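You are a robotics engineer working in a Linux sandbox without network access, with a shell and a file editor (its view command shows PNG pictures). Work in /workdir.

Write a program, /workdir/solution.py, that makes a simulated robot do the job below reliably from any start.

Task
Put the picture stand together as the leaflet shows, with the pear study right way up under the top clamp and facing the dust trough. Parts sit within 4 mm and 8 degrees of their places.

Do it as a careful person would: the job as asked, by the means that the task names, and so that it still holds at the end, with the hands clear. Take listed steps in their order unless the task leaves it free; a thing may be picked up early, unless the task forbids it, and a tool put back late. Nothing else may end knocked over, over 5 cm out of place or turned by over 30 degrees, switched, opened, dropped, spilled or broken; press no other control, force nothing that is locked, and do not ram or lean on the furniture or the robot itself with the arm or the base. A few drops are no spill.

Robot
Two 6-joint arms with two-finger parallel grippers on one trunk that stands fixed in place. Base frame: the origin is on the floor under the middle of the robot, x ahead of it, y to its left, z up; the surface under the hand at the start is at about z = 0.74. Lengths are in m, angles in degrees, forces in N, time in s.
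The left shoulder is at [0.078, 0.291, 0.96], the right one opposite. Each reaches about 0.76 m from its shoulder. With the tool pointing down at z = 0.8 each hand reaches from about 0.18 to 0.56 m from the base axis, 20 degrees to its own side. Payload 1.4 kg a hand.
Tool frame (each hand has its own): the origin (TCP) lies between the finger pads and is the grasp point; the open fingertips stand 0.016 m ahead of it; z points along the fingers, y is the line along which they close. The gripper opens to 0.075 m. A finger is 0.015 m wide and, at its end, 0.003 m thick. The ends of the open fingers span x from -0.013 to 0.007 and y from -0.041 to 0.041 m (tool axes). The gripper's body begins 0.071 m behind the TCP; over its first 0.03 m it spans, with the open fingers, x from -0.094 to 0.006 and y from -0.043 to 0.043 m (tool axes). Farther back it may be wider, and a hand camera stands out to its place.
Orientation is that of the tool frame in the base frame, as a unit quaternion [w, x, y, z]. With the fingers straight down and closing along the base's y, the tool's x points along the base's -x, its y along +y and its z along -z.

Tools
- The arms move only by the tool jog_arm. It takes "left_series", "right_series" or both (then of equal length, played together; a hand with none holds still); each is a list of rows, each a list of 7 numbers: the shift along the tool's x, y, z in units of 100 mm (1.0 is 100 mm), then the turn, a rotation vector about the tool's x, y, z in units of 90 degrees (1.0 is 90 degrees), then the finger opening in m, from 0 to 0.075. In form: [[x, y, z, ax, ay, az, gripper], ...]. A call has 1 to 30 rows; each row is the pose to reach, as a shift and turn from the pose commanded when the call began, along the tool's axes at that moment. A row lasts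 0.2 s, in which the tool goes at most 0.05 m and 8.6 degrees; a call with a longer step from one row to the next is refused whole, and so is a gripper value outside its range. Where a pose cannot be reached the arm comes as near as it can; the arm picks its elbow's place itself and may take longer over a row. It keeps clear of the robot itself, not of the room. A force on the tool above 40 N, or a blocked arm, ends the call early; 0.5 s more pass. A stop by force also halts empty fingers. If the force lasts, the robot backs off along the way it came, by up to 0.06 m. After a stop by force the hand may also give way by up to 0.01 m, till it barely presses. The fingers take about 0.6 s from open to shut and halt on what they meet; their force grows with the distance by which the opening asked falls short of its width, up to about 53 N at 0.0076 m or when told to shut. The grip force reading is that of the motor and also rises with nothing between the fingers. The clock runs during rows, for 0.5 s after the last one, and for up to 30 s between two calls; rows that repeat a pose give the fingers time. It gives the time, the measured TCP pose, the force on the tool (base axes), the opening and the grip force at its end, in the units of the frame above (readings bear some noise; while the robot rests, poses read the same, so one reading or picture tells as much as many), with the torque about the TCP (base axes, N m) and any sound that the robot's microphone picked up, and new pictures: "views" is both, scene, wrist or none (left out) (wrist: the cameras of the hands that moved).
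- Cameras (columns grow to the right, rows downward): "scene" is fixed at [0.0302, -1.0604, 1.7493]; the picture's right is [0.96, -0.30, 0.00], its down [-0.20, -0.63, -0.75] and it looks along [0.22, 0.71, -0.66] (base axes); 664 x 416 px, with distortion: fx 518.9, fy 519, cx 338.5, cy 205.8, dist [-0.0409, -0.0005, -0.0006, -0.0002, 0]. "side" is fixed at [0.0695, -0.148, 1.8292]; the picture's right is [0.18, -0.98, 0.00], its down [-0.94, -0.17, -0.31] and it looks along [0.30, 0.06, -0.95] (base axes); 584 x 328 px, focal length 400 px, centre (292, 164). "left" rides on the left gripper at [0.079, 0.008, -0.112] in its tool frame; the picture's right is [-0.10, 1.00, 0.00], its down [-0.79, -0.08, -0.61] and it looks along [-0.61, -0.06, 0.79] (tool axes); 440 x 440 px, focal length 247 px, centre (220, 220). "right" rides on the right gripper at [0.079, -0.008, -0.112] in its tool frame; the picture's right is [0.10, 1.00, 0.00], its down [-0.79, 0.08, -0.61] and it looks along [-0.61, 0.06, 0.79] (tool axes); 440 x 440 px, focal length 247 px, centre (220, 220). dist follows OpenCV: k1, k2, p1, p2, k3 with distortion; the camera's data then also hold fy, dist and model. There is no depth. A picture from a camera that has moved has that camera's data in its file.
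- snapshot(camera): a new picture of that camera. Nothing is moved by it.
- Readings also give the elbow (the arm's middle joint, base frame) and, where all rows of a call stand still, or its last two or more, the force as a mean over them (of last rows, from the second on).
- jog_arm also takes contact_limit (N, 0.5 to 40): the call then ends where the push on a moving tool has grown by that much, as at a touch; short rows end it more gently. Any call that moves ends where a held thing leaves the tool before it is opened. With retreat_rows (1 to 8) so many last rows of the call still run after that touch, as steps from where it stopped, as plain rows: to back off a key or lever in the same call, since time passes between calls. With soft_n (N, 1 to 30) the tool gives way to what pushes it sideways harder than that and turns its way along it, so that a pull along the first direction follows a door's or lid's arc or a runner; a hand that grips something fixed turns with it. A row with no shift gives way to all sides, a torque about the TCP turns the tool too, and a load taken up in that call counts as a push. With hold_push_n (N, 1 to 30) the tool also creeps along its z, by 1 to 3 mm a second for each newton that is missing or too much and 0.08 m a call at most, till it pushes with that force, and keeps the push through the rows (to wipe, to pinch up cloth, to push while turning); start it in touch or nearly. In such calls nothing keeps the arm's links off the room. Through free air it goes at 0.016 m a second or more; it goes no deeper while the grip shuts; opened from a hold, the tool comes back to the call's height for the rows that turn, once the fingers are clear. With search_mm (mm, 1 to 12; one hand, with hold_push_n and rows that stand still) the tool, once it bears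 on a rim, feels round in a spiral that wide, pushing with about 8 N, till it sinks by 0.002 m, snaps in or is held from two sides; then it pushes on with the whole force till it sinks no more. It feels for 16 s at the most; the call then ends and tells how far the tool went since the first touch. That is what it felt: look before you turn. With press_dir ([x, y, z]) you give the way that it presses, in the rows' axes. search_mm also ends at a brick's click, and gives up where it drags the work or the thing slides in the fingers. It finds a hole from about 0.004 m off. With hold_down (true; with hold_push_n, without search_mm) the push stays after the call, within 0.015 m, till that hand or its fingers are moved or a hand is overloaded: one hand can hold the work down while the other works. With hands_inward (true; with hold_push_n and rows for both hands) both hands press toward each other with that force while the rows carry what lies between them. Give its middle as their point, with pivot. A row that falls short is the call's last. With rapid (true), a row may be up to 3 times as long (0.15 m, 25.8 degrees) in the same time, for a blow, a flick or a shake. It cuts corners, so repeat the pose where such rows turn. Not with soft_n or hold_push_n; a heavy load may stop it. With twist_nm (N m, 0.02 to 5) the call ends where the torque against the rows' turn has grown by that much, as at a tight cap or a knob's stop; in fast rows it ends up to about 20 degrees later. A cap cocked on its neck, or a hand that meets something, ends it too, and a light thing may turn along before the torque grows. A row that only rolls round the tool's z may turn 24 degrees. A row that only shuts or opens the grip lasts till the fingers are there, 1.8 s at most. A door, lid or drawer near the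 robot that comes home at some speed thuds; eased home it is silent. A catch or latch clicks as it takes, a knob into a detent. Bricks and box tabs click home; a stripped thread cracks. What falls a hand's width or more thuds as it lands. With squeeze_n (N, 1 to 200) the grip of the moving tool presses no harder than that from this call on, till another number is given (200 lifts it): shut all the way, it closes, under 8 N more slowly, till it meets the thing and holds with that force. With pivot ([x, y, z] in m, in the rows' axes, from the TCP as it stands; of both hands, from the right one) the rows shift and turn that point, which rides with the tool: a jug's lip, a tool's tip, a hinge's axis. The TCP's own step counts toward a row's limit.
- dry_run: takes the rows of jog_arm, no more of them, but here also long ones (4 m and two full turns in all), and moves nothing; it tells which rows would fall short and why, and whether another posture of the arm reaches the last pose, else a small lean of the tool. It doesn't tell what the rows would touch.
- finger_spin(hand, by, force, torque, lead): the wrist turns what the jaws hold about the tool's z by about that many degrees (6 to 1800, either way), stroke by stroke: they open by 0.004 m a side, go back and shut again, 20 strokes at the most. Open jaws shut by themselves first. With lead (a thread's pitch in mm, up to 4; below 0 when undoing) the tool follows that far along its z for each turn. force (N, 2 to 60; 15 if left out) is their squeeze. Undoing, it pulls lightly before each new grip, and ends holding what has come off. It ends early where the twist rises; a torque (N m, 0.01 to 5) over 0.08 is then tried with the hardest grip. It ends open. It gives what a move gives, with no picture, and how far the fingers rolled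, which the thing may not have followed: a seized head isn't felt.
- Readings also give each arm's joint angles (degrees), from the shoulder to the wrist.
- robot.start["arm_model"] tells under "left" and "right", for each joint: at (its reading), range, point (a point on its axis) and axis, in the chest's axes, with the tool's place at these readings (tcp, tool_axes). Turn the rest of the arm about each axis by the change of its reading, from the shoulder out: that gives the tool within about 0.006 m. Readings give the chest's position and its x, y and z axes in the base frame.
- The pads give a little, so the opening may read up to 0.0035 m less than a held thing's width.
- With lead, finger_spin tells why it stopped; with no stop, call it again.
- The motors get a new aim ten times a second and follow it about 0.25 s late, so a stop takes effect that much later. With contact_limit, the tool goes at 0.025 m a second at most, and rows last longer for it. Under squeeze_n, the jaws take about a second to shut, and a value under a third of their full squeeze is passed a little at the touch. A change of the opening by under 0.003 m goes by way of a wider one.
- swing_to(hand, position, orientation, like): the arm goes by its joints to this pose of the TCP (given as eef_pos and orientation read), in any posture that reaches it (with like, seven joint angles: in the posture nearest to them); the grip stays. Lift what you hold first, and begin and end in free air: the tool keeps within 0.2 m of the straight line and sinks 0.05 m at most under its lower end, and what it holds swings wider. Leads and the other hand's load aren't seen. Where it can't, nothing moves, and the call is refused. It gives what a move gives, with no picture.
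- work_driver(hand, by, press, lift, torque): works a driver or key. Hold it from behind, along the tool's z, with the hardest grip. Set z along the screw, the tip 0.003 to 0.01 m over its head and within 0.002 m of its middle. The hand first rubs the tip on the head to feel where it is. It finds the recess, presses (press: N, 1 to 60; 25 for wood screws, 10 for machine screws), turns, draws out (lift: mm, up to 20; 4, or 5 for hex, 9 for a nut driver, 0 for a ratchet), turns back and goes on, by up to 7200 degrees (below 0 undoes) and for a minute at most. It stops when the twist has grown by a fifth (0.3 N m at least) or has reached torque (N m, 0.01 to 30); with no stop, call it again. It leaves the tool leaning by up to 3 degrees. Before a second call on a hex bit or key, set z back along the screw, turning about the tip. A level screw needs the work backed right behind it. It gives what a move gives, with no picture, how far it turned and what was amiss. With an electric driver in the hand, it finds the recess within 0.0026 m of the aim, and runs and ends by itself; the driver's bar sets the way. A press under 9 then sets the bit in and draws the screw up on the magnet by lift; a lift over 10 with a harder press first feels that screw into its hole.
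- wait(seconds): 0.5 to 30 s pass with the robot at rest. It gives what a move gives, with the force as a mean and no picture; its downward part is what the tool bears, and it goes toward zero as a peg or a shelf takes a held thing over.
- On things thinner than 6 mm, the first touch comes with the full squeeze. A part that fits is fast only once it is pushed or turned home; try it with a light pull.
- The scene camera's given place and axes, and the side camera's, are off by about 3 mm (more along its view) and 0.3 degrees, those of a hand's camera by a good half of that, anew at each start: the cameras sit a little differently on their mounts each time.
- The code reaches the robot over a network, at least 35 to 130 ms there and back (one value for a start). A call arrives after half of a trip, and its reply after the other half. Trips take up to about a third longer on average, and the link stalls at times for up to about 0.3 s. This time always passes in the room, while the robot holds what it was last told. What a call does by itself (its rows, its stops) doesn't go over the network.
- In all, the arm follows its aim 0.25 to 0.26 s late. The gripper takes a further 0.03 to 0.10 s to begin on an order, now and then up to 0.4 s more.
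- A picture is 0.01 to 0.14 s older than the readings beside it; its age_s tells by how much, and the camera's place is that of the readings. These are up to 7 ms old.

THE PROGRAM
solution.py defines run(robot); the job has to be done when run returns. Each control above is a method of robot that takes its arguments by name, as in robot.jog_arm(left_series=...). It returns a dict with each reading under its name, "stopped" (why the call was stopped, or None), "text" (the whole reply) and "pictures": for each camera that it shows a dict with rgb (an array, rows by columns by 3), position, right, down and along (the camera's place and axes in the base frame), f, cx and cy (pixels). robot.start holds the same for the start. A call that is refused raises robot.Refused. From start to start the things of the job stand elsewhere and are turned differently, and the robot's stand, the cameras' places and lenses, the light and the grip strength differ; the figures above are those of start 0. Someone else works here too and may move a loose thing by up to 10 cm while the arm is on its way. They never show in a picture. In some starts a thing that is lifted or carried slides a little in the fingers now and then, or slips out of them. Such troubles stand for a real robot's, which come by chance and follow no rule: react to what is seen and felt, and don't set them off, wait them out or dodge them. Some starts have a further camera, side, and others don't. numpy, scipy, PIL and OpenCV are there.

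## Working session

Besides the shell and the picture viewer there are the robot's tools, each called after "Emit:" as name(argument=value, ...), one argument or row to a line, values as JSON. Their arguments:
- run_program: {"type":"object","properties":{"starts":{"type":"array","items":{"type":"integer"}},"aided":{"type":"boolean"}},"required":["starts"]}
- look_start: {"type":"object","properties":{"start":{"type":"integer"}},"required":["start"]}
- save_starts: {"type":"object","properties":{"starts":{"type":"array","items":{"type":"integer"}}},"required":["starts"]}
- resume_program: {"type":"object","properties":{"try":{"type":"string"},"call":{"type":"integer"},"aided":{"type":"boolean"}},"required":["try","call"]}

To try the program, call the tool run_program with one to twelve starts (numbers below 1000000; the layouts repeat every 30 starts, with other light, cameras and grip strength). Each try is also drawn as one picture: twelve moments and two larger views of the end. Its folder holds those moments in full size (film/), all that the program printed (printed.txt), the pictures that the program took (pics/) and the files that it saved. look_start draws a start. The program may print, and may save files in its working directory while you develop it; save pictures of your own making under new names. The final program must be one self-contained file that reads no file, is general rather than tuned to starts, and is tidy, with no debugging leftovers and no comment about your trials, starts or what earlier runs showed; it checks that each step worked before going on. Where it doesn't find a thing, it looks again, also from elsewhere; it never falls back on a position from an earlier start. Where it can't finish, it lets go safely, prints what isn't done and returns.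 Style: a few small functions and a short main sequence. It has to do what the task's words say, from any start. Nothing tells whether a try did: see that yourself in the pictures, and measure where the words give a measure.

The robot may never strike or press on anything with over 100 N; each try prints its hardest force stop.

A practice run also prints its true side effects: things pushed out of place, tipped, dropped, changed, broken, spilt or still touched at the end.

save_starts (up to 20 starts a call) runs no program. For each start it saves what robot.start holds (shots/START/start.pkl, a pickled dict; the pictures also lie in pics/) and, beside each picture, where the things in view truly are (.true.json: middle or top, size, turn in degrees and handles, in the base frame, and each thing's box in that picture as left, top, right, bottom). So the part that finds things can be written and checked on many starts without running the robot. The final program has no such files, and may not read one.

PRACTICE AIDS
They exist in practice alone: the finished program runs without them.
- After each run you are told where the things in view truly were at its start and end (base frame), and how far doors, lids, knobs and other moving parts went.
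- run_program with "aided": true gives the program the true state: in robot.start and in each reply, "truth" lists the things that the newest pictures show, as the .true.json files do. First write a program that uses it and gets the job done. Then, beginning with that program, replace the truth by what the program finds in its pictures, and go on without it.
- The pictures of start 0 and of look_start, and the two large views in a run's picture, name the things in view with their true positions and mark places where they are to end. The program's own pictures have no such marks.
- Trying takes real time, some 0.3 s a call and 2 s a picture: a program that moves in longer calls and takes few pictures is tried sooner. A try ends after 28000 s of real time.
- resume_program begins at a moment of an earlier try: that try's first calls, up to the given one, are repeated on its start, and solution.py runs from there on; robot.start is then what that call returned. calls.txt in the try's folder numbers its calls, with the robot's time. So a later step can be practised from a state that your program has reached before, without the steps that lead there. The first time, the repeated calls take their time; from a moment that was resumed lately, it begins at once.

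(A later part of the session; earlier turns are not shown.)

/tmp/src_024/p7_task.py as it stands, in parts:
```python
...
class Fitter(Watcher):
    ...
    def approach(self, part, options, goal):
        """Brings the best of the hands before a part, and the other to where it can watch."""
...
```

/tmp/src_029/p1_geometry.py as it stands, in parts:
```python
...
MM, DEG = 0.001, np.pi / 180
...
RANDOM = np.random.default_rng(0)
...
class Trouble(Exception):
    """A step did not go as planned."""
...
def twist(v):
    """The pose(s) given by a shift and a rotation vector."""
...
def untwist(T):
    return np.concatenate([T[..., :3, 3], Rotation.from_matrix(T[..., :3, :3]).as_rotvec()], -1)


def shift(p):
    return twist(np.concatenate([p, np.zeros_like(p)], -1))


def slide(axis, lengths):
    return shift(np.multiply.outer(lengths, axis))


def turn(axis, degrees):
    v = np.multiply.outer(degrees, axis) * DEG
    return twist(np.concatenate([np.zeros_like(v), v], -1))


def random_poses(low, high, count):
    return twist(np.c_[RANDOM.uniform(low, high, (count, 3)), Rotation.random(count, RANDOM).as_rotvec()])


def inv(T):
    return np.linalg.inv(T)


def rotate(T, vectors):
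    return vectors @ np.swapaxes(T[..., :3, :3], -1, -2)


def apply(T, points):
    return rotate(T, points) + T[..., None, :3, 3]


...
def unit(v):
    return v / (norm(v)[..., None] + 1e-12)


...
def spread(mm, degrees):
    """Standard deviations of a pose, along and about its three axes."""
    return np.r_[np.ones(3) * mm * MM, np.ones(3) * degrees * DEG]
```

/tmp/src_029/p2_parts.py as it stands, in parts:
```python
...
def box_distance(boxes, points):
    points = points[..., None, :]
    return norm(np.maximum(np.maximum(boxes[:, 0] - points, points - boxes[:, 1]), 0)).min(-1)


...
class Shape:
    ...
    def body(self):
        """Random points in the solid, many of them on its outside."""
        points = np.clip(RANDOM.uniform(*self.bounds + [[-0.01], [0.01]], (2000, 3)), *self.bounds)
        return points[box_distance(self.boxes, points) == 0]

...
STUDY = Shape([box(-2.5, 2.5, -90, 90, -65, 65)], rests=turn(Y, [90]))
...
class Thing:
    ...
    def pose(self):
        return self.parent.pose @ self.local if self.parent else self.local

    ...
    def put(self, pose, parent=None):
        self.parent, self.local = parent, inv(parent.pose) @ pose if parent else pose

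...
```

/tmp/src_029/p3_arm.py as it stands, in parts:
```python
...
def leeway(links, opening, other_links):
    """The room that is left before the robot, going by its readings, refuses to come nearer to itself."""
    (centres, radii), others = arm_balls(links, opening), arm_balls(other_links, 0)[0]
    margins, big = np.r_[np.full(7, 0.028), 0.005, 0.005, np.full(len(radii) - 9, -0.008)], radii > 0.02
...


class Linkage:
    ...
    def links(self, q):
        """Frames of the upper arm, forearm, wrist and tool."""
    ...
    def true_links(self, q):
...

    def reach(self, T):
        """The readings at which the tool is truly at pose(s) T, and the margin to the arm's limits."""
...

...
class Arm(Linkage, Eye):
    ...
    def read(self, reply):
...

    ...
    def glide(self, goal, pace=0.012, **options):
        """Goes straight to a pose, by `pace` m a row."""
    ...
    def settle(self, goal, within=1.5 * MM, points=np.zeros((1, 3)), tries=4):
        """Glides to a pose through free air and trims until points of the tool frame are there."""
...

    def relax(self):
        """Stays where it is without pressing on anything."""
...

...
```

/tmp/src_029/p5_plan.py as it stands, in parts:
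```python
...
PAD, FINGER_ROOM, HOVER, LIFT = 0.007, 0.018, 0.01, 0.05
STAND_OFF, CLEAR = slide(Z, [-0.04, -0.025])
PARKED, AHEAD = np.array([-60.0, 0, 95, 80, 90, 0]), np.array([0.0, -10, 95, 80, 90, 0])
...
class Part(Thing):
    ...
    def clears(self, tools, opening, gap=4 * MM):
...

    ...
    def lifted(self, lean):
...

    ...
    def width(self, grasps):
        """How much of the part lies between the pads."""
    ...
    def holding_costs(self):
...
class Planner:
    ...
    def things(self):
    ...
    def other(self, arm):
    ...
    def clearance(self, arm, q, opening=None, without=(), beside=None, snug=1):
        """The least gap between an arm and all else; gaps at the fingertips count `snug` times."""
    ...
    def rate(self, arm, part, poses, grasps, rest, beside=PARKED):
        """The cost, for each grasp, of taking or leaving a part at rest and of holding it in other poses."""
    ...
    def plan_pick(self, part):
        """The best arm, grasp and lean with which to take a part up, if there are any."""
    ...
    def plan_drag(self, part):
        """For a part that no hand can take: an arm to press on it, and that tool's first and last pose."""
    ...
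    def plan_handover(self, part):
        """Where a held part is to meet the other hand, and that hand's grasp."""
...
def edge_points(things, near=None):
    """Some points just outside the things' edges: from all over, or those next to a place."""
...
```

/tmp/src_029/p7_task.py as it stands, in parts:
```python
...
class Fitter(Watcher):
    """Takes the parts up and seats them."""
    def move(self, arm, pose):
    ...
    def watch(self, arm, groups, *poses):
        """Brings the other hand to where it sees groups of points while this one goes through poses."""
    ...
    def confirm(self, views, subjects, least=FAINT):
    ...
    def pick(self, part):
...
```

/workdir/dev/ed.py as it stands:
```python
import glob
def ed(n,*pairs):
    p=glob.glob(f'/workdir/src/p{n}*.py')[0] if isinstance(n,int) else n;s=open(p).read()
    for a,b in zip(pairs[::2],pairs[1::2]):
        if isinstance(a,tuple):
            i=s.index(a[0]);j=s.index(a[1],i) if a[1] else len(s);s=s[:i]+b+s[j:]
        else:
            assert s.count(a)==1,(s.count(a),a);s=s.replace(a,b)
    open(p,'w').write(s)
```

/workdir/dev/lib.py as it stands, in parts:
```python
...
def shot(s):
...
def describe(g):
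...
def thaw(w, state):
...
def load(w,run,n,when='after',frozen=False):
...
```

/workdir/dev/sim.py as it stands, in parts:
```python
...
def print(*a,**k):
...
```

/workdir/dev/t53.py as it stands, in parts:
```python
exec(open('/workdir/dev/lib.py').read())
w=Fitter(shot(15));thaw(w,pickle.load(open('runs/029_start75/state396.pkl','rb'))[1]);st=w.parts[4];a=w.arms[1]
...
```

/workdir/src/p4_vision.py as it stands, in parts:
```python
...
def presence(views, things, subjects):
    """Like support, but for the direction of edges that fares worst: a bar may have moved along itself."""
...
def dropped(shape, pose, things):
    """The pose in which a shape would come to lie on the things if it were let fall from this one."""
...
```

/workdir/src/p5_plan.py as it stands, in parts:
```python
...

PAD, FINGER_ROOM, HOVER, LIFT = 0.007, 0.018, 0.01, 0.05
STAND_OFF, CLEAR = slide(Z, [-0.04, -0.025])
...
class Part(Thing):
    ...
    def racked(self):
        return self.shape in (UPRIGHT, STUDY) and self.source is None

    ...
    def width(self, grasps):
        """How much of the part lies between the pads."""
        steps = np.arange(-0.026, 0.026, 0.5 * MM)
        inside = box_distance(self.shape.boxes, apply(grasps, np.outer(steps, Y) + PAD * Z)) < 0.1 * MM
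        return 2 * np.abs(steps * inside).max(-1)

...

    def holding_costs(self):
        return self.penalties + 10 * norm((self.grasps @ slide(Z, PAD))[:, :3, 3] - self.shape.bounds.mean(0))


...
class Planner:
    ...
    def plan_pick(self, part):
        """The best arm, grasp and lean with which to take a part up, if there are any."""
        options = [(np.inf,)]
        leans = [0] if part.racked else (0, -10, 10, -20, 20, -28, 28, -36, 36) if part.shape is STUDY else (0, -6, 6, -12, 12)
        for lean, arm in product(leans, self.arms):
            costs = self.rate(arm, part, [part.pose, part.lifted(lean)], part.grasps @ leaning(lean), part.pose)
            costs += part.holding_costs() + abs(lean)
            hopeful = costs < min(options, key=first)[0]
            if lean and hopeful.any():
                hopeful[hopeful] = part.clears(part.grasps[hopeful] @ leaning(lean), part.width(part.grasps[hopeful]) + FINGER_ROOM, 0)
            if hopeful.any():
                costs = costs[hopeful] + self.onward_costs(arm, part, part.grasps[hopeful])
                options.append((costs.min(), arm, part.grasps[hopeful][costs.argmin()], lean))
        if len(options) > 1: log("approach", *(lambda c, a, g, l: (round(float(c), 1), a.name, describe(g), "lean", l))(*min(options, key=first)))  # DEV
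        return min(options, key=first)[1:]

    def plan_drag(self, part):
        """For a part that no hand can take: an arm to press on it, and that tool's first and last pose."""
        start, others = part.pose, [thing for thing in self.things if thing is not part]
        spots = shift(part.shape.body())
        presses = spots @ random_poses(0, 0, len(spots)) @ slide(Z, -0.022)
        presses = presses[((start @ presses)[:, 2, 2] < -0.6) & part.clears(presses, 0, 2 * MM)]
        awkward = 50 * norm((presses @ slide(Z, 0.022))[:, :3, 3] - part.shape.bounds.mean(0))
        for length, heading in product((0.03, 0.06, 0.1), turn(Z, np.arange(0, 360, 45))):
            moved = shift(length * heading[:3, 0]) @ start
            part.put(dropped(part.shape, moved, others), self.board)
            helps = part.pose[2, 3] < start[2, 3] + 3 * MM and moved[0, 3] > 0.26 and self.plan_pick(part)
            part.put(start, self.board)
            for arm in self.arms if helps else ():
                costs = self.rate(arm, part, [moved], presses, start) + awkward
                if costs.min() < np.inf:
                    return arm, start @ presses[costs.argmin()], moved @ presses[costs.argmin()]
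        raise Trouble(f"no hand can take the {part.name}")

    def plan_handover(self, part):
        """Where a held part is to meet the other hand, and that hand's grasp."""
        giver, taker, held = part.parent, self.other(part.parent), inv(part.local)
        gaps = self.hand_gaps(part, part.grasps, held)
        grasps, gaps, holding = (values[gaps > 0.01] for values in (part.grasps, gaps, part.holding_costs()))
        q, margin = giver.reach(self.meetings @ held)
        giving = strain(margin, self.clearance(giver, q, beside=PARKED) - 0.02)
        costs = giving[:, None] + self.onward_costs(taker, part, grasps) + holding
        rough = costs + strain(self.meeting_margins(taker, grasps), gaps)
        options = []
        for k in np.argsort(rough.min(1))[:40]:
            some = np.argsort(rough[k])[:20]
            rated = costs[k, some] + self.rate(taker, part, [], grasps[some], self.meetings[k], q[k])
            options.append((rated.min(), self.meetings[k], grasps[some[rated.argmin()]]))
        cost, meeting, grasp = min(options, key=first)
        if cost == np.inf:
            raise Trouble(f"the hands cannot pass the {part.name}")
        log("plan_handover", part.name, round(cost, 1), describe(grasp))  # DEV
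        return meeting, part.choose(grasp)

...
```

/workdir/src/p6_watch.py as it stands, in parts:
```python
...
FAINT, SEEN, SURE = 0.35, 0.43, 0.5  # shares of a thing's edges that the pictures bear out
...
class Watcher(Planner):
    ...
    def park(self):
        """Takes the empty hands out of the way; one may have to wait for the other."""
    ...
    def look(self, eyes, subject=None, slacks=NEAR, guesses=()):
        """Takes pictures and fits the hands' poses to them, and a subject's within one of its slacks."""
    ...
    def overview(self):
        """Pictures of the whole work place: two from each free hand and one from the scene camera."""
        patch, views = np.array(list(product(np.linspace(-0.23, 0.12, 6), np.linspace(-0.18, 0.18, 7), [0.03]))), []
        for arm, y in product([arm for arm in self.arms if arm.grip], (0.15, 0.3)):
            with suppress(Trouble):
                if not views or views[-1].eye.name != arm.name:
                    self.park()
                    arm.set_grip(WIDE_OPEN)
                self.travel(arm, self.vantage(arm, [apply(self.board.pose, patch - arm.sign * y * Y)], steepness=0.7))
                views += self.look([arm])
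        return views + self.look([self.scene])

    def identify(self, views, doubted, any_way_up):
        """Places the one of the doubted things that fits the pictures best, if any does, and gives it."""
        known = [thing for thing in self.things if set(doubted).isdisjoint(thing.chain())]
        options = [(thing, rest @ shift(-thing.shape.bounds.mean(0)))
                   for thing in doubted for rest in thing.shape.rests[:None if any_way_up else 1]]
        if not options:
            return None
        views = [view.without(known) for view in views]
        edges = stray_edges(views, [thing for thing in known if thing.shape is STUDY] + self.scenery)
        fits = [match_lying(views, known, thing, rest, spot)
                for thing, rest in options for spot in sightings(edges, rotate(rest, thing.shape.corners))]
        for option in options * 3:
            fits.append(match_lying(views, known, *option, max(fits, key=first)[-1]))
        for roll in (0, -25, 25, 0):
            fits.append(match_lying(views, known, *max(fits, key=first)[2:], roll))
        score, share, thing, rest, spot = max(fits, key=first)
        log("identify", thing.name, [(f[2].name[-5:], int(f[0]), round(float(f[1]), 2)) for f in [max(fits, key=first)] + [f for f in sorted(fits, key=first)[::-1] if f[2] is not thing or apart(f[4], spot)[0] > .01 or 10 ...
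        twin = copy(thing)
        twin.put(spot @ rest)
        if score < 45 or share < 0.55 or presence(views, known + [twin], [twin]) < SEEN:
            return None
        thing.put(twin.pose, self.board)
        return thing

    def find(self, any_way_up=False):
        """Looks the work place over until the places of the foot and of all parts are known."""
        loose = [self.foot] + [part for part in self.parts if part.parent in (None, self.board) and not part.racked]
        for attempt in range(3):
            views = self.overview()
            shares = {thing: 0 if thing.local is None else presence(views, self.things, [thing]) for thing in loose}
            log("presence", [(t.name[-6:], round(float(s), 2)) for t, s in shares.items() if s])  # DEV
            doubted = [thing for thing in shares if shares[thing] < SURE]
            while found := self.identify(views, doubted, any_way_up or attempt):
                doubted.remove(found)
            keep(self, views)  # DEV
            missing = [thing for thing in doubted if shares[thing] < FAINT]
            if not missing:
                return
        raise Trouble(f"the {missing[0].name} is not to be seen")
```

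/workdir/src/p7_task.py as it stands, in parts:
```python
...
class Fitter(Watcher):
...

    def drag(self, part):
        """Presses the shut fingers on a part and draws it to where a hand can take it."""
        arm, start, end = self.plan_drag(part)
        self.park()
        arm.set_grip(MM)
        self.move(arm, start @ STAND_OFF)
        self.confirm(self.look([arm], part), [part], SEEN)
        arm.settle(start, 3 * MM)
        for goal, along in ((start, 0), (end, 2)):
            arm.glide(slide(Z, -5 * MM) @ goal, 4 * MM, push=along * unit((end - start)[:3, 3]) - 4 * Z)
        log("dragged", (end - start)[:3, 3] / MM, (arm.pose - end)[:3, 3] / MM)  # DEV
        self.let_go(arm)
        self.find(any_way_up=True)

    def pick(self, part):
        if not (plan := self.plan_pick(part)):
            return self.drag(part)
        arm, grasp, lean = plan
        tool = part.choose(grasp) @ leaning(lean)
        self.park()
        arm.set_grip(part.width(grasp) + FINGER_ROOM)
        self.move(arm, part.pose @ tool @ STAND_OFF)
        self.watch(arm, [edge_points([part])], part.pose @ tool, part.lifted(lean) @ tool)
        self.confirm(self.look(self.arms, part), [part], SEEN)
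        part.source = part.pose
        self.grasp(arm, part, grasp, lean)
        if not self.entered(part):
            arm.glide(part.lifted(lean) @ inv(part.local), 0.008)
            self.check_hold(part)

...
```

```bash
cd /workdir/dev; ../py - <<'E'
from ed import ed
ed(6,"        if score < 45 or share < 0.55 or presence(views, known + [twin], [twin]) < SEEN:","        if share < 0.55 or score * presence(views, known + [twin], [twin]) < 32:")
ed(5,"and self.source is None","and self.grasp is None",
"        leans = [0] if part.racked else (0, -10, 10, -20, 20, -28, 28, -36, 36) if part.shape is STUDY else (0, -6, 6, -12, 12)\n        for lean, arm in product(leans, self.arms):",
"        leans = [4] if part.racked else [10, 20, 28, 36] if part.shape is STUDY else [6, 12]\n        for lean, arm in product([0, *np.outer(leans, [-1, 1]).flat], self.arms):",
"part.holding_costs() + abs(lean)","part.holding_costs() + lean ** 2 / 16")
E
cd ..; cat > dev/t56.py <<'E'
exec(open('/workdir/dev/lib.py').read())
w=Fitter(shot(8));thaw(w,pickle.load(open('runs/029_start98/state314.pkl','rb'))[1]);p=w.parts[2]
for a in w.arms:a.q=PARKED;a.pose=a.true_links(a.q)[3];print(a.errors[4]*1000)
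print(w.board.pose[:3,3])
for x,y,yaw in((.179,.143,1),(.2,.143,0),(.179,0,0),(.179,-.1,0),(.2,.25,10),(.22,.3,-20)):
    p.put(dropped(p.shape,shift([x,y,.75])@turn(Z,yaw),w.things[:2]),w.board);t=time.time();print('==',x,y)
    if not w.plan_pick(p):
        try:
            a,s,e=w.plan_drag(p);print(a.name,describe(inv(p.pose)@s),(e-s)[:3,3],a.reach(s),w.clearance(a,a.reach(s)[0][None],0,[p]))
        except Trouble as e:print(e)
    print(round(time.time()-t))
E
./py dev/t56.py
```

```text
[-11.66   5.24  -1.    -1.29   1.45  -0.26]
[ 6.45  6.68 -4.83  0.4  -0.29 -1.34]
[ 0.41 -0.09  0.75]
== 0.179 0.143
no hand can take the ledge
2
== 0.2 0.143
no hand can take the ledge
2
== 0.179 0
no hand can take the ledge
2
== 0.179 -0.1
no hand can take the ledge
2
== 0.2 0.25
approach 20.3 left pad[0, -95, 7] z[-0.0, 0.5, -0.87] x[-0.0, 0.87, 0.5] lean 0
3
== 0.22 0.3
approach 9.6 left pad[0, 95, 7] z[0.0, -0.5, -0.87] x[0.0, -0.87, 0.5] lean 0
3
```

```bash
cd /workdir; cat > dev/t57.py <<'E'
exec(open('/workdir/dev/lib.py').read())
w=Fitter(shot(8));thaw(w,pickle.load(open('runs/029_start98/state314.pkl','rb'))[1]);p=w.parts[2]
for a in w.arms:a.q=PARKED;a.pose=a.true_links(a.q)[3]
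def log(*a):
    global L;L='%s%d'%(a[2][0],a[1])
spots=shift(np.vstack([p.shape.body() for _ in range(10)]));P=spots@random_poses(0,0,len(spots))@slide(Z,-.022)
P=P[(P[:,2,2]<-.5)&p.clears(P,0,2*MM)];print(len(P))
ys=np.arange(-.2,.41,.075);print(ys)
for x in (.18,.195,.21,.225,.24):
    s=''
    for y in ys:
        p.put(dropped(p.shape,shift([x,y,.75]),w.things[:2]),w.board);L='-'
        if not w.plan_pick(p):L='d%d/%d'%tuple((w.rate(a,p,[],P,p.pose)<99).sum() for a in w.arms)
        s+=L.rjust(8)
    print(x,s)
E
./py dev/t57.py
```

```text
792
[-0.2  -0.12 -0.05  0.03  0.1   0.18  0.25  0.33  0.4 ]
0.18   d25/85  d50/96  d74/89  d91/78  d99/56 d109/35 d108/20  d119/7      l9
0.195  d36/120 d67/126 d99/113 d117/97 d135/75 d149/50 d153/22  d165/8      l9
0.21      r18     r18     r18     l19     l19     l19     l19     l19      l9
0.225  d62/205d100/202d154/180d186/160d222/117 d236/78      l9      l9      l9
0.24      r10     r11     r11     l12     l12     l11     l11      l9      r8
```

```bash
cd /workdir/dev; ../py - <<'E'
from ed import ed
ed(5,'[("x", [0], along, (-7, 2, 7), 0), ("z"','[("x", [0], along, (-7, 2, 7), 0), ("x", [0], along, (-11, 11), 4), ("z"',
'[("x", [0], along, (2, 7, 12), 0), ("z"','[("x", [0], along, (2, 7, 12), 0), ("x", [0], along, (-1, 15), 4), ("z"',
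"product((0.03, 0.06, 0.1), turn","product((0.04, 0.07, 0.1), turn",
"moved[0, 3] > 0.26","moved[0, 3] >= min(start[0, 3], 0.26)")
E
cd ..; ./py dev/t57.py; ./py dev/t56.py
```

```text
792
[-0.2  -0.12 -0.05  0.03  0.1   0.18  0.25  0.33  0.4 ]
0.18   d25/85  d50/96  d74/89  d91/78  d99/56 d109/35 d108/20  d119/7      l9
0.195  d36/120 d67/126 d99/113 d117/97 d135/75 d149/50 d153/22  d165/8      l9
0.21      r18     r18     r18     l19     l19     l19     l19     l19      l9
0.225  d62/205d100/202d154/180d186/160d222/117 d236/78      l9      l9      l9
0.24      r10     r11     r11     l12     l12     l11     l11      l9      r8
[-11.66   5.24  -1.    -1.29   1.45  -0.26]
[ 6.45  6.68 -4.83  0.4  -0.29 -1.34]
[ 0.41 -0.09  0.75]
== 0.179 0.143
approach 18.3 left pad[0, 95, 7] z[0.0, -0.0, -1.0] x[0.0, -1.0, 0.0] lean -6
left pad[18, -18, 24] z[-0.25, 0.25, -0.94] x[-0.95, -0.23, 0.2] [0.04 0.   0.  ] (array([ 41.7 ,  34.21, 116.06,  52.08,  88.78,  52.83]), np.float64(35.919439452969605)) [0.02]
3
== 0.2 0.143
no hand can take the ledge
5
== 0.179 0
approach 19.9 left pad[0, 95, 7] z[0.0, -0.5, -0.87] x[0.0, -0.87, 0.5] lean -12
left pad[32, -19, 23] z[-0.48, -0.25, -0.84] x[-0.38, -0.81, 0.45] [0.03 0.03 0.  ] (array([ 42.95,  43.46, 106.24,  43.86,  57.91,  98.07]), np.float64(19.931687064127814)) [0.02]
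3
== 0.179 -0.1
approach 18.7 right pad[0, -95, 7] z[-0.0, 0.5, -0.87] x[-0.0, 0.87, 0.5] lean 12
left pad[19, 40, 23] z[-0.46, -0.16, -0.88] x[-0.69, -0.55, 0.46] [0.03 0.03 0.  ] (array([50.11, 49.83, 91.57, 50.85, 61.24, 82.  ]), np.float64(36.00051577753564)) [0.02]
4
== 0.2 0.25
approach 20.3 left pad[0, -95, 7] z[-0.0, 0.5, -0.87] x[-0.0, 0.87, 0.5] lean 0
3
== 0.22 0.3
approach 9.6 left pad[0, 95, 7] z[0.0, -0.5, -0.87] x[0.0, -0.87, 0.5] lean 0
3
```

```bash
cd /workdir/dev; ../py - <<'E'
from ed import ed
ed(5,"        steps = np.arange(-0.026, 0.026, 0.5 * MM)\n        inside = box_distance(self.shape.boxes, apply(grasps, np.outer(steps, Y) + PAD * Z)) < 0.1 * MM\n        return 2 * np.abs(steps * inside).max(-1)",
"        points = np.array(list(product([0], np.arange(-0.026, 0.026, 0.5 * MM), (PAD, PAD + 2 * MM))))\n        return 2 * np.abs(points[:, 1] * (box_distance(self.shape.boxes, apply(grasps, points)) < 0.1 * MM)).max(-1)")
E
cd ..; ./py dev/t57.py; ./py dev/t56.py | cut -c1-120
```

```text
792
[-0.2  -0.12 -0.05  0.03  0.1   0.18  0.25  0.33  0.4 ]
0.18   d25/85  d50/96  d74/89  d91/78  d99/56 d109/35 d108/20  d119/7      l9
0.195  d35/119 d65/125 d97/112 d115/96 d133/74 d148/50 d151/22  d162/8      l9
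0.21      l19     r21     r21     l22     l22     l21     l21     l21      l9
0.225      l16     l15     l16     l15     l14     l14      l9      l9      l9
0.24      r10     r11     r11     l12     l12     l11     l11      l9      r8
[-11.66   5.24  -1.    -1.29   1.45  -0.26]
[ 6.45  6.68 -4.83  0.4  -0.29 -1.34]
[ 0.41 -0.09  0.75]
== 0.179 0.143
approach 16.1 left pad[0, 95, 11] z[0.0, -0.5, -0.87] x[0.0, -0.87, 0.5] lean -6
left pad[18, -18, 24] z[-0.25, 0.25, -0.94] x[-0.95, -0.23, 0.2] [0.04 0.   0.  ] (array([ 41.7 ,  34.21, 116.06,  52.08
7
== 0.2 0.143
approach 14.5 left pad[0, 95, 11] z[0.0, -0.5, -0.87] x[0.0, -0.87, 0.5] lean 0
left pad[-11, -12, 24] z[-0.43, 0.02, -0.9] x[-0.19, 0.98, 0.11] [0.03 0.03 0.  ] (array([ 44.18,  33.7 , 117.48,  50.19
3
== 0.179 0
approach 17.2 left pad[0, 95, 11] z[0.0, -0.71, -0.71] x[-0.0, 0.71, -0.71] lean 6
left pad[11, 7, 24] z[-0.37, 0.06, -0.93] x[0.09, 1.0, 0.03] [0.04 0.   0.  ] (array([ 59.74,  46.4 ,  90.45,  58.97,  7
7
== 0.179 -0.1
approach 16.5 right pad[0, 0, 11] z[-0.0, 0.71, -0.71] x[0.0, -0.71, -0.71] lean -6
left pad[29, 30, 20] z[-0.24, -0.34, -0.91] x[-0.64, -0.65, 0.41] [0.04 0.   0.  ] (array([ 51.28,  39.03, 110.93,  24.2
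7
== 0.2 0.25
approach 17.8 right pad[0, -95, 11] z[-0.0, 0.71, -0.71] x[0.0, -0.71, -0.71] lean -6
6
== 0.22 0.3
approach 9.6 left pad[0, 95, 7] z[0.0, -0.5, -0.87] x[0.0, -0.87, 0.5] lean 0
5
```

```bash
cd /workdir; ls runs/029_start98/state*; ./build.py resume 029_start98 238 2
```

```text
runs/029_start98/state114.pkl
runs/029_start98/state146.pkl
runs/029_start98/state221.pkl
runs/029_start98/state238.pkl
runs/029_start98/state30.pkl
runs/029_start98/state314.pkl
runs/029_start98/state327.pkl
runs/029_start98/state401.pkl
runs/029_start98/state414.pkl
runs/029_start98/state524.pkl
runs/029_start98/state539.pkl
runs/029_start98/state585.pkl
runs/029_start98/state60.pkl
runs/029_start98/state600.pkl
resume at call 238
1697 lines
```

Emit:
resume_program(
  try="029_start98",
  call=238,
  aided=true,
)

```text
start 98: the program ran to its end; ended at 1644 s after 801 calls; force stops 0; side effects: none; picture: runs/030_start98/film.png
truly, at the start (base frame, m): square upright middle [0.518, 0.21, 0.864], turned -90.0 degrees; square upright middle [0.518, 0.12, 0.864], turned -90.0 degrees; grooved ledge middle [0.239, 0.153, 0.756], turned -87.0 degrees; small pear study middle [0.493, -0.365, 0.819], turned -90.0 degrees; top clamp middle [0.413, 0.16, 0.768], turned -90.0 degrees; dust trough middle [0.31, -0.415, 0.761], turned -113.0 degrees; picture stand work board middle [0.413, -0.1, 0.76], turned -90.0 degrees; stand foot middle [0.433, -0.1, 0.779], turned -90.0 degrees
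truly, at the end (base frame, m): square upright middle [0.463, -0.015, 0.882], turned -90.0 degrees; square upright middle [0.463, -0.185, 0.882], turned -90.0 degrees; grooved ledge middle [0.454, -0.1, 0.818], turned -90.0 degrees; small pear study middle [0.493, -0.365, 0.819], turned -90.0 degrees; top clamp middle [0.413, 0.16, 0.768], turned -90.0 degrees; dust trough middle [0.31, -0.415, 0.761], turned -113.0 degrees
Looking again: the ledge is not where it should be.
Looking again: the ledge is not where it should be.
Not done: the dust trough is not in its place.
Not done: the pear study is not in its place.
Not done: the top clamp is not in its place.
```

```bash
cd /workdir; X="orient|match|look|down" W=190 dev/l 030_start98 238 740
```

```text
[238 0s] ========= ledge state 238 real 372
[238 0s] approach 9.1 right pad[0, 35, 7] z[-0.0, 0.5, -0.87] x[0.0, -0.87, -0.5] lean 0
[255 362s] presence ledge 0.21
[255 362s] TROUBLE the ledge is not where it should be
[301 433s] presence [('foot', 0.8), ('ledge', 0.11), ('trough', 0.47), (' clamp', 0.67)]
[301 433s] identify dust trough [('rough', 194, 0.82), ('ledge', 182, 0.76)] [ 301.5 -409.5  761.7   -0.0    0.6  -23.6]
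[301 433s] identify ledge [('ledge', 185, 0.77), ('ledge', 72, 0.58)] [180.1 142.8 750.8   0.6   0.3   1.0]
[301 433s] ========= ledge state 301 real 470
[301 433s] approach 16.8 left pad[0, 95, 11] z[0.0, -0.5, -0.87] x[0.0, -0.87, 0.5] lean -6
[309 465s] presence ledge 0.66
[315 471s] dragged [40.0  0.0  0.0] [ 19.9   0.8 -15.2]
[347 513s] presence [('foot', 0.8), ('ledge', 0.59), ('trough', 0.52), (' clamp', 0.78)]
[347 513s] ========= ledge state 347 real 563
[347 513s] approach 16.1 left pad[0, 95, 11] z[0.0, -0.5, -0.87] x[0.0, -0.87, 0.5] lean -6
[357 535s] presence ledge 0.65
[363 541s] dragged [40.0  0.0  0.0] [  4.2  -1.0 -15.0]
[399 588s] presence [('foot', 0.81), ('ledge', 0.48), ('trough', 0.52), (' clamp', 0.68)]
[399 588s] identify ledge [('ledge', 102, 0.67), ('ledge', 92, 0.72)] [178.2 142.9 749.5  -0.0   0.3   0.8]
[399 588s] ========= ledge state 399 real 670
[399 588s] approach 15.9 left pad[0, 95, 7] z[0.0, -0.26, -0.97] x[0.0, -0.97, 0.26] lean -6
[409 628s] presence ledge 0.65
[415 634s] dragged [40.0  0.0  0.0] [ 11.4  -5.4 -17.6]
[451 684s] presence [('foot', 0.81), ('ledge', 0.38), ('trough', 0.49), (' clamp', 0.69)]
[451 684s] identify ledge [('ledge', 216, 0.79), ('rough', 179, 0.74)] [183.0 143.0 750.8   0.1   2.6   1.0]
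[451 684s] identify dust trough [('rough', 150, 0.74), ('rough', 38, 0.55)] [ 302.2 -409.7  761.0   -0.6    0.4  156.6]
[451 684s] ========= ledge state 451 real 786
[451 684s] approach 22.2 left pad[0, -95, 11] z[0.0, -0.0, -1.0] x[-0.0, 1.0, -0.0] lean 0
[461 729s] presence ledge 0.63
[467 735s] dragged [40.0  0.0  0.0] [11.8  1.9 -9.1]
[505 793s] presence [('foot', 0.81), ('ledge', 0.43), ('trough', 0.45), (' clamp', 0.64)]
[505 793s] identify ledge [('ledge', 230, 0.8), ('rough', 167, 0.73)] [188.3 143.1 748.3   0.4  -1.0  -0.7]
[505 793s] identify dust trough [('rough', 171, 0.73), ('rough', 11, 0.48)] [ 302.3 -409.8  761.1   -0.2   -0.5  156.8]
[505 793s] ========= ledge state 505 real 894
[505 793s] approach 14.6 left pad[0, 95, 11] z[0.0, -0.5, -0.87] x[0.0, -0.87, 0.5] lean 0
[515 839s] presence ledge 0.7
[521 845s] dragged [40.0  0.0  0.0] [ 15.9  -1.1 -12.3]
[559 898s] presence [('foot', 0.82), ('ledge', 0.61), ('trough', 0.6), (' clamp', 0.74)]
[559 898s] ========= ledge state 559 real 993
[559 898s] approach 16.9 left pad[0, 95, 11] z[0.0, -0.5, -0.87] x[0.0, -0.87, 0.5] lean -6
[567 920s] presence ledge 0.24
[567 920s] TROUBLE the ledge is not where it should be
[615 990s] presence [('foot', 0.82), ('ledge', 0.42), ('trough', 0.65), (' clamp', 0.79)]
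[615 990s] identify ledge [('ledge', 175, 0.79), ('ledge', 145, 0.72)] [190.6 143.1 749.5   0.4   0.3  -1.0]
[615 990s] ========= ledge state 615 real 1077
[615 990s] approach 18.3 left pad[0, -35, 11] z[0.0, -0.5, -0.87] x[-0.0, 0.87, -0.5] lean 6
[625 1019s] presence ledge 0.67
[631 1025s] dragged [28.3 28.3  0.0] [  9.6   5.2 -16.4]
[665 1069s] presence [('foot', 0.83), ('ledge', 0.65), ('trough', 0.59), (' clamp', 0.68)]
[665 1069s] ========= ledge state 665 real 1162
[665 1069s] approach 18.3 left pad[0, -35, 11] z[0.0, -0.5, -0.87] x[-0.0, 0.87, -0.5] lean 6
[675 1092s] presence ledge 0.69
[681 1098s] dragged [28.3 28.3  0.0] [  7.6   8.2 -13.3]
[713 1137s] presence [('foot', 0.8), ('ledge', 0.63), ('trough', 0.6), (' clamp', 0.73)]
[713 1137s] ========= ledge state 713 real 1235
[713 1137s] approach 19.8 left pad[0, -65, 11] z[0.0, -0.71, -0.71] x[-0.0, 0.71, -0.71] lean 6
[723 1161s] presence ledge 0.66
[729 1167s] dragged [28.3 28.3  0.0] [ 5.2  9.3 -9.5]
```

```bash
cd /workdir/dev; ../py - <<'E'
from ed import ed
ed(5,("    def plan_drag(","    def plan_handover("),'''    def plan_drag(self, part):
        """For a part that no hand can take: an arm whose shut fingers can shove it, and their first and last pose."""
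        start, others, hooks = part.pose, [thing for thing in self.things if thing is not part], part.hooks()
        for length, heading, arm in product((0.045, 0.08), turn(Z, np.arange(0, 360, 45))[:, :3, 0], self.arms):
            tools, pull = hooks[~part.clears(inv(start) @ slide(heading, 0.01) @ start @ hooks, 0, -MM)], slide(heading, length)
            costs = self.rate(arm, part, [pull @ start], tools, start) + 20 * (start @ tools)[:, 2, 2]
            if costs.min(initial=np.inf) == np.inf:
                continue
            tool = start @ tools[costs.argmin()]
            part.put(dropped(part.shape, part.shoved(tool, (length - 5 * MM) * heading), others), self.board)
            helps = part.pose[2, 3] < start[2, 3] + 3 * MM and part.pose[0, 3] > min(start[0, 3], 0.26) and self.plan_pick(part)
            log("drag", arm.name, describe(tools[costs.argmin()]), round(costs.min(), 1), pull[:3, 3] / MM, untwist(inv(start) @ part.pose) / spread(1, 1), bool(helps))  # DEV
            part.put(start, self.board)
            if helps:
                return arm, tool, pull @ tool
        raise Trouble(f"no hand can take the {part.name}")

''',
"PAD, FINGER_ROOM, HOVER, LIFT = 0.007, 0.018, 0.01, 0.05","PAD, FINGERTIP, FINGER_ROOM, HOVER, LIFT = 0.007, 0.016, 0.018, 0.01, 0.05",
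"    def holding_costs(",'''    def hooks(self):
        """Tool poses, in the part's frame, with the shut fingertips down beside it or in one of its hollows."""
        tips = random_poses(*self.shape.bounds + [[-0.012], [0.012]], 100000)
        down = -self.pose[2, :3]
        tips = tips[tips[:, :3, 2] @ down > 0.6]
        tips = tips[tips[:, :3, 3] @ down > (self.shape.corners @ down).min() + min(6 * MM, np.ptp(self.shape.corners @ down) / 2)]
        tools = tips[:5000] @ slide(Z, -FINGERTIP)
        return tools[self.clears(tools, 0, 1.5 * MM) & self.clears(tools @ slide(Z, -6 * MM), 0, 1.5 * MM)]

    def shoved(self, tool, way):
        """The pose into which fingertips would shove the lying part."""
        tip = (tool @ slide(Z, FINGERTIP))[:3, 3]
        lever = (tip - self.pose[:3, 3]) * (X + Y)
        return twist(np.r_[tip + way, np.cross(lever, way) / (lever @ lever + 0.055 ** 2)]) @ shift(-tip) @ self.pose

    def holding_costs(''')
ed(7,("    def drag(","    def pick("),'''    def drag(self, part):
        """Shoves a part with the shut fingers to where a hand can take it."""
        arm, start, end = self.plan_drag(part)
        start, end = inv(part.pose) @ np.array([start, end])
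        self.approach(arm, part, MM, start, part.pose @ end)
        arm.settle(part.pose @ start @ slide(Z, -0.015))
        arm.glide(part.pose @ start, 4 * MM)
        log("hooked", untwist(inv(part.pose @ start) @ arm.pose) / spread(1, 1))  # DEV
        arm.glide(part.pose @ end, 4 * MM, push=1.5 * rotate(part.pose, unit((end - start)[:3, 3])))
        log("dragged", rotate(part.pose, (end - start)[:3, 3]) / MM, (arm.pose - part.pose @ end)[:3, 3] / MM)  # DEV
        arm.relax()
        arm.glide(arm.pose @ STAND_OFF)
        self.find(any_way_up=True, moved=part)

''',
("        self.park()\n        arm.set_grip(part.width(grasp)","        part.source = part.pose"),"        self.approach(arm, part, part.width(grasp) + FINGER_ROOM, tool, part.lifted(lean) @ tool)\n",
"    def drag(",'''    def approach(self, arm, part, opening, tool, onward):
        """Brings a hand before a pose on a part, and looks with both hands just where the part is."""
        self.park()
        arm.set_grip(opening)
        self.move(arm, part.pose @ tool @ STAND_OFF)
        self.watch(arm, [edge_points([part])], part.pose @ tool, onward)
        self.confirm(self.look(self.arms, part), [part], SEEN)

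    def drag(''')
ed(6,"def find(self, any_way_up=False):","def find(self, any_way_up=False, moved=None):","if shares[thing] < SURE]","if shares[thing] < SURE or thing is moved]")
E
cd ..; ./py dev/t56.py | cut -c1-190
```

```text
[-11.66   5.24  -1.    -1.29   1.45  -0.26]
[ 6.45  6.68 -4.83  0.4  -0.29 -1.34]
[ 0.41 -0.09  0.75]
== 0.179 0.143
drag right pad[25, -118, 7] z[-0.7, 0.32, -0.64] x[-0.2, -0.95, -0.25] -11.7 [ 0. 45.  0.] [-5.13 38.87  0.    0.    0.    2.92] False
drag left pad[37, 15, 8] z[-0.36, -0.02, -0.93] x[-0.62, -0.74, 0.26] -18.1 [-31.82  31.82   0.  ] [-21.58  18.92   0.    -0.     0.    18.06] False
drag right pad[38, -101, 6] z[-0.55, 0.22, -0.8] x[0.08, -0.95, -0.32] -14.8 [-31.82  31.82   0.  ] [-14.68  32.18   0.     0.     0.    -7.47] False
drag left pad[37, 93, 9] z[-0.23, -0.22, -0.95] x[-0.79, -0.53, 0.32] -18.2 [-31.82 -31.82   0.  ] [-16.7  -31.6    0.     0.     0.     7.47] False
drag right pad[41, 80, 10] z[-0.44, 0.31, -0.84] x[-0.85, 0.14, 0.5] -15.4 [-31.82 -31.82   0.  ] [-18.47 -31.63   0.     0.     0.     6.94] False
drag left pad[12, 117, 12] z[-0.32, 0.17, -0.93] x[-0.95, -0.11, 0.31] -18.1 [ -0. -45.   0.] [ -2.72 -39.82   0.     0.     0.    -0.98] False
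drag right pad[25, -118, 7] z[-0.7, 0.32, -0.64] x[-0.2, -0.95, -0.25] -11.7 [ 0. 80.  0.] [-9.57 72.64  0.    0.    0.    5.48] False
drag left pad[12, 117, 12] z[-0.32, 0.17, -0.93] x[-0.95, -0.11, 0.31] -18.1 [ -0. -80.   0.] [ -5.1  -74.63   0.     0.     0.    -1.83] False
no hand can take the ledge
3
== 0.2 0.143
approach 15.6 right pad[0, -65, 11] z[-0.0, 0.71, -0.71] x[0.0, -0.71, -0.71] lean -6
drag left pad[-10, -119, 10] z[-0.51, 0.17, -0.84] x[0.25, 0.97, 0.05] -16.0 [31.82 31.82  0.  ] [ 8.03 29.01 -0.    0.    0.    9.8 ] True
left pad[-10, -119, 10] z[-0.51, 0.17, -0.84] x[0.25, 0.97, 0.05] [0.03 0.03 0.  ] (array([ 57.87,  55.4 ,  82.03,  70.43,  68.46, -52.3 ]), np.float64(17.568646247819416)) [0.01]
8
== 0.179 0
approach 20.8 right pad[0, -95, 7] z[-0.0, 0.5, -0.87] x[-0.0, 0.87, 0.5] lean 12
drag left pad[20, -118, 9] z[-0.05, 0.08, -0.99] x[-0.99, 0.1, 0.06] -19.3 [31.82 31.82  0.  ] [ 2.56 20.88  0.    0.    0.   12.96] True
left pad[20, -118, 9] z[-0.05, 0.08, -0.99] x[-0.99, 0.1, 0.06] [0.03 0.03 0.  ] (array([65.02, 62.98, 58.78, 65.34, 87.6 , 57.2 ]), np.float64(22.65981663843293)) [0.01]
4
== 0.179 -0.1
drag left pad[37, 20, 11] z[-0.27, -0.01, -0.96] x[-0.89, 0.4, 0.24] -18.7 [-31.82  31.82   0.  ] [-19.67  17.93   0.    -0.     0.    19.21] False
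drag right pad[37, 20, 11] z[-0.27, -0.01, -0.96] x[-0.89, 0.4, 0.24] -18.8 [-31.82  31.82   0.  ] [-19.67  17.93   0.    -0.     0.    19.21] False
drag left pad[37, 20, 11] z[-0.27, -0.01, -0.96] x[-0.89, 0.4, 0.24] -18.7 [-31.82 -31.82   0.  ] [-29.95 -25.11   0.    -0.     0.    -5.09] False
drag right pad[37, 20, 11] z[-0.27, -0.01, -0.96] x[-0.89, 0.4, 0.24] -18.8 [-31.82 -31.82   0.  ] [-29.95 -25.11   0.    -0.     0.    -5.09] False
drag left pad[31, 116, 9] z[-0.24, -0.72, -0.65] x[-0.33, 0.69, -0.65] -12.4 [ -0. -45.   0.] [ -7.82 -37.66   0.    -0.     0.    -4.14] False
drag left pad[31, 116, 9] z[-0.24, -0.72, -0.65] x[-0.33, 0.69, -0.65] -12.4 [ -0. -80.   0.] [-14.5  -70.14   0.     0.     0.    -7.77] False
no hand can take the ledge
3
== 0.2 0.25
approach 17.8 right pad[0, -95, 11] z[-0.0, 0.71, -0.71] x[0.0, -0.71, -0.71] lean -6
5
== 0.22 0.3
approach 9.6 left pad[0, 95, 7] z[0.0, -0.5, -0.87] x[0.0, -0.87, 0.5] lean 0
4
```

```bash
cd /workdir/dev; ../py - <<'E'
from ed import ed
ed(5,("        tips = random_poses(*self.shape.bounds","        return tools[self.clears(tools, 0, 1.5"),'''        up, shape = self.pose[2, :3], self.shape
        depth = min(6 * MM, np.ptp(shape.corners @ up) / 2)
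        tips = (shape.points + 9 * MM * (shape.outward - up) - depth * up)[shape.outward @ up > 0.7]
        tools = shift(RANDOM.choice(tips, 30000)) @ random_poses(0, 0, 30000) @ slide(Z, -FINGERTIP)
        tools = tools[tools[:, :3, 2] @ up < -0.7]
''',
("            tools, pull = hooks[","            costs = self.rate(arm, part, [pull"),'''            head_on = inv(start) @ shift(0.014 * rotate(turn(Z, [-35, 35]), heading)) @ start
            tools, pull = hooks[~part.clears(head_on[:, None] @ hooks, 0, 0).any(0)], slide(heading, length)
''')
E
cd ..; ./py dev/t56.py | cut -c1-190
```

```text
[-11.66   5.24  -1.    -1.29   1.45  -0.26]
[ 6.45  6.68 -4.83  0.4  -0.29 -1.34]
[ 0.41 -0.09  0.75]
== 0.179 0.143
drag left pad[23, -115, 12] z[-0.34, -0.25, -0.91] x[-0.66, -0.62, 0.42] -17.7 [ 0. 45.  0.] [-5.3  38.81  0.    0.   -0.    2.95] False
drag right pad[20, -117, 12] z[-0.47, 0.02, -0.89] x[-0.62, 0.71, 0.34] -17.2 [ 0. 45.  0.] [-4.26 39.21  0.    0.    0.    2.44] False
drag left pad[36, 7, 13] z[-0.17, 0.12, -0.98] x[-0.74, -0.67, 0.04] -18.6 [-31.82  31.82   0.  ] [-24.2  19.6   0.    0.    0.   16.2] False
drag right pad[37, -43, 12] z[-0.35, -0.09, -0.93] x[-0.91, -0.19, 0.36] -17.3 [-31.82  31.82   0.  ] [-26.    30.1    0.     0.     0.    -2.29] False
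drag left pad[38, -96, 12] z[-0.46, 0.05, -0.89] x[0.11, 0.99, -0.0] -15.1 [-45.   0.   0.] [-11.65   6.38   0.     0.     0.   -16.32] False
drag left pad[36, 7, 13] z[-0.17, 0.12, -0.98] x[-0.74, -0.67, 0.04] -18.8 [-31.82 -31.82   0.  ] [-29.63 -21.98  -0.     0.     0.    -9.64] False
drag right pad[37, -17, 13] z[-0.28, 0.11, -0.95] x[-0.66, 0.7, 0.27] -18.1 [-31.82 -31.82   0.  ] [-22.1  -17.99   0.     0.     0.   -18.14] False
drag left pad[21, 121, 12] z[-0.15, -0.4, -0.9] x[-0.65, -0.65, 0.4] -17.5 [ -0. -45.   0.] [ -5.59 -39.05   0.     0.     0.    -2.4 ] False
drag left pad[23, -115, 12] z[-0.34, -0.25, -0.91] x[-0.66, -0.62, 0.42] -17.7 [ 0. 80.  0.] [-9.88 72.51  0.    0.    0.    5.53] False
drag right pad[20, -117, 12] z[-0.47, 0.02, -0.89] x[-0.62, 0.71, 0.34] -17.1 [ 0. 80.  0.] [-7.96 73.34  0.    0.    0.    4.57] False
drag left pad[21, 121, 12] z[-0.15, -0.4, -0.9] x[-0.65, -0.65, 0.4] -17.5 [ -0. -80.   0.] [-10.44 -73.05   0.     0.     0.    -4.51] False
no hand can take the ledge
4
== 0.2 0.143
approach 15.5 right pad[0, -65, 11] z[-0.0, 0.71, -0.71] x[0.0, -0.71, -0.71] lean -6
drag left pad[-3, -120, 12] z[-0.12, 0.35, -0.93] x[-0.32, 0.87, 0.37] -15.5 [31.82 31.82  0.  ] [ 6.   26.92 -0.    0.   -0.   10.95] True
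left pad[-3, -120, 12] z[-0.12, 0.35, -0.93] x[-0.32, 0.87, 0.37] [0.03 0.03 0.  ] (array([63.87, 55.06, 81.28, 66.8 , 90.58, -7.1 ]), np.float64(21.1993370369364)) [0.]
8
== 0.179 0
drag right pad[9, -119, 13] z[-0.13, 0.23, -0.96] x[-0.98, 0.1, 0.16] -18.9 [ 0. 45.  0.] [-2.23 39.83  0.   -0.    0.    1.09] False
drag left pad[36, -83, 13] z[-0.19, -0.14, -0.97] x[-0.84, 0.54, 0.08] -19.0 [-31.82  31.82   0.  ] [-17.47  31.89  -0.     0.     0.    -7.21] False
drag right pad[36, -83, 13] z[-0.19, -0.14, -0.97] x[-0.84, 0.54, 0.08] -18.2 [-31.82  31.82   0.  ] [-17.47  31.89  -0.     0.     0.    -7.21] False
drag left pad[40, 82, 10] z[-0.65, -0.26, -0.72] x[0.09, -0.96, 0.26] -12.2 [-45.   0.   0.] [-14.63  -6.5   -0.    -0.     0.    17.33] False
drag left pad[36, -83, 13] z[-0.19, -0.14, -0.97] x[-0.84, 0.54, 0.08] -19.0 [-31.82 -31.82   0.  ] [ -2.21 -22.01   0.     0.     0.   -17.02] False
drag right pad[36, 99, 13] z[-0.21, 0.13, -0.97] x[-0.86, 0.46, 0.24] -18.4 [-31.82 -31.82   0.  ] [-14.86 -31.88   0.     0.     0.     7.54] False
drag left pad[19, 119, 12] z[-0.35, -0.18, -0.92] x[-0.87, 0.44, 0.24] -18.0 [ -0. -45.   0.] [ -4.4  -39.31  -0.     0.     0.    -2.16] False
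drag right pad[19, 119, 12] z[-0.35, -0.18, -0.92] x[-0.87, 0.44, 0.24] -16.3 [ -0. -45.   0.] [ -4.4  -39.31  -0.     0.     0.    -2.16] False
drag right pad[9, -119, 13] z[-0.13, 0.23, -0.96] x[-0.98, 0.1, 0.16] -18.9 [ 0. 80.  0.] [-4.18 74.64  0.   -0.    0.    2.05] False
drag left pad[19, 119, 12] z[-0.35, -0.18, -0.92] x[-0.87, 0.44, 0.24] -18.0 [ -0. -80.   0.] [ -8.23 -73.58  -0.     0.     0.    -4.05] False
drag right pad[19, 119, 12] z[-0.35, -0.18, -0.92] x[-0.87, 0.44, 0.24] -16.3 [ -0. -80.   0.] [ -8.23 -73.58   0.     0.     0.    -4.05] False
no hand can take the ledge
4
== 0.179 -0.1
approach 20.4 right pad[0, -95, 7] z[-0.0, 0.5, -0.87] x[-0.0, 0.87, 0.5] lean 12
drag right pad[15, -121, 12] z[-0.3, 0.41, -0.86] x[-0.36, 0.79, 0.5] -16.7 [31.82 31.82  0.  ] [ 3.44 22.98  0.    0.    0.   12.4 ] True
right pad[15, -121, 12] z[-0.3, 0.41, -0.86] x[-0.36, 0.79, 0.5] [0.03 0.03 0.  ] (array([ -9.76,  27.22, 145.78,  27.33,  68.9 ,  51.19]), np.float64(29.22352992210051)) [0.01]
4
== 0.2 0.25
approach 17.8 right pad[0, -95, 11] z[-0.0, 0.71, -0.71] x[0.0, -0.71, -0.71] lean -6
5
== 0.22 0.3
approach 9.6 left pad[0, 95, 7] z[0.0, -0.5, -0.87] x[0.0, -0.87, 0.5] lean 0
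4
```

```bash
cd /workdir; cat > dev/t58.py <<'E'
exec(open('/workdir/dev/lib.py').read())
w=Fitter(shot(8));thaw(w,pickle.load(open('runs/029_start98/state314.pkl','rb'))[1]);p=w.parts[2]
for a in w.arms:a.q=PARKED;a.pose=a.true_links(a.q)[3]
p.put(dropped(p.shape,shift([.179,.143,.75]),w.things[:2]),w.board)
H=p.hooks();t=(H@slide(Z,FINGERTIP))[:,:3,3];ins=(np.abs(t[:,0])<.025)&(np.abs(t[:,1])<.108);print(len(H),ins.sum(),(t[:,0]<-.025).sum())
for a in w.arms:
  for sel in (ins,t[:,0]<-.025):
    q,m=a.reach(p.pose@H[sel]);ok=m>2;print(ok.sum(),np.sort(w.clearance(a,q[ok],0,[p]))[::-1][:8]*1000,np.sort(leeway(a.links(q[ok]),0,w.other(a).links(PARKED)))[::-1][:8]*1000,(w.rate(a,p,[],H[sel],p.pose)<99).sum())
E
./py dev/t58.py
```

```text
882 8 343
6 [ 13.97 -22.06 -55.82 -68.5  -68.5  -77.25] [  7.16 -11.03 -27.91 -34.25 -34.25 -38.63] 0
195 [-47.   -47.17 -47.43 -49.   -49.   -49.43 -50.41 -50.96] [-23.5  -23.59 -23.72 -24.5  -24.5  -24.72 -25.2  -25.48] 0
2 [-55.38 -68.5 ] [-27.69 -34.25] 0
169 [-52.88 -55.01 -63.11 -63.37 -63.58 -64.   -64.   -66.36] [-26.44 -27.51 -31.55 -31.68 -31.79 -32.   -32.   -33.18] 0
```

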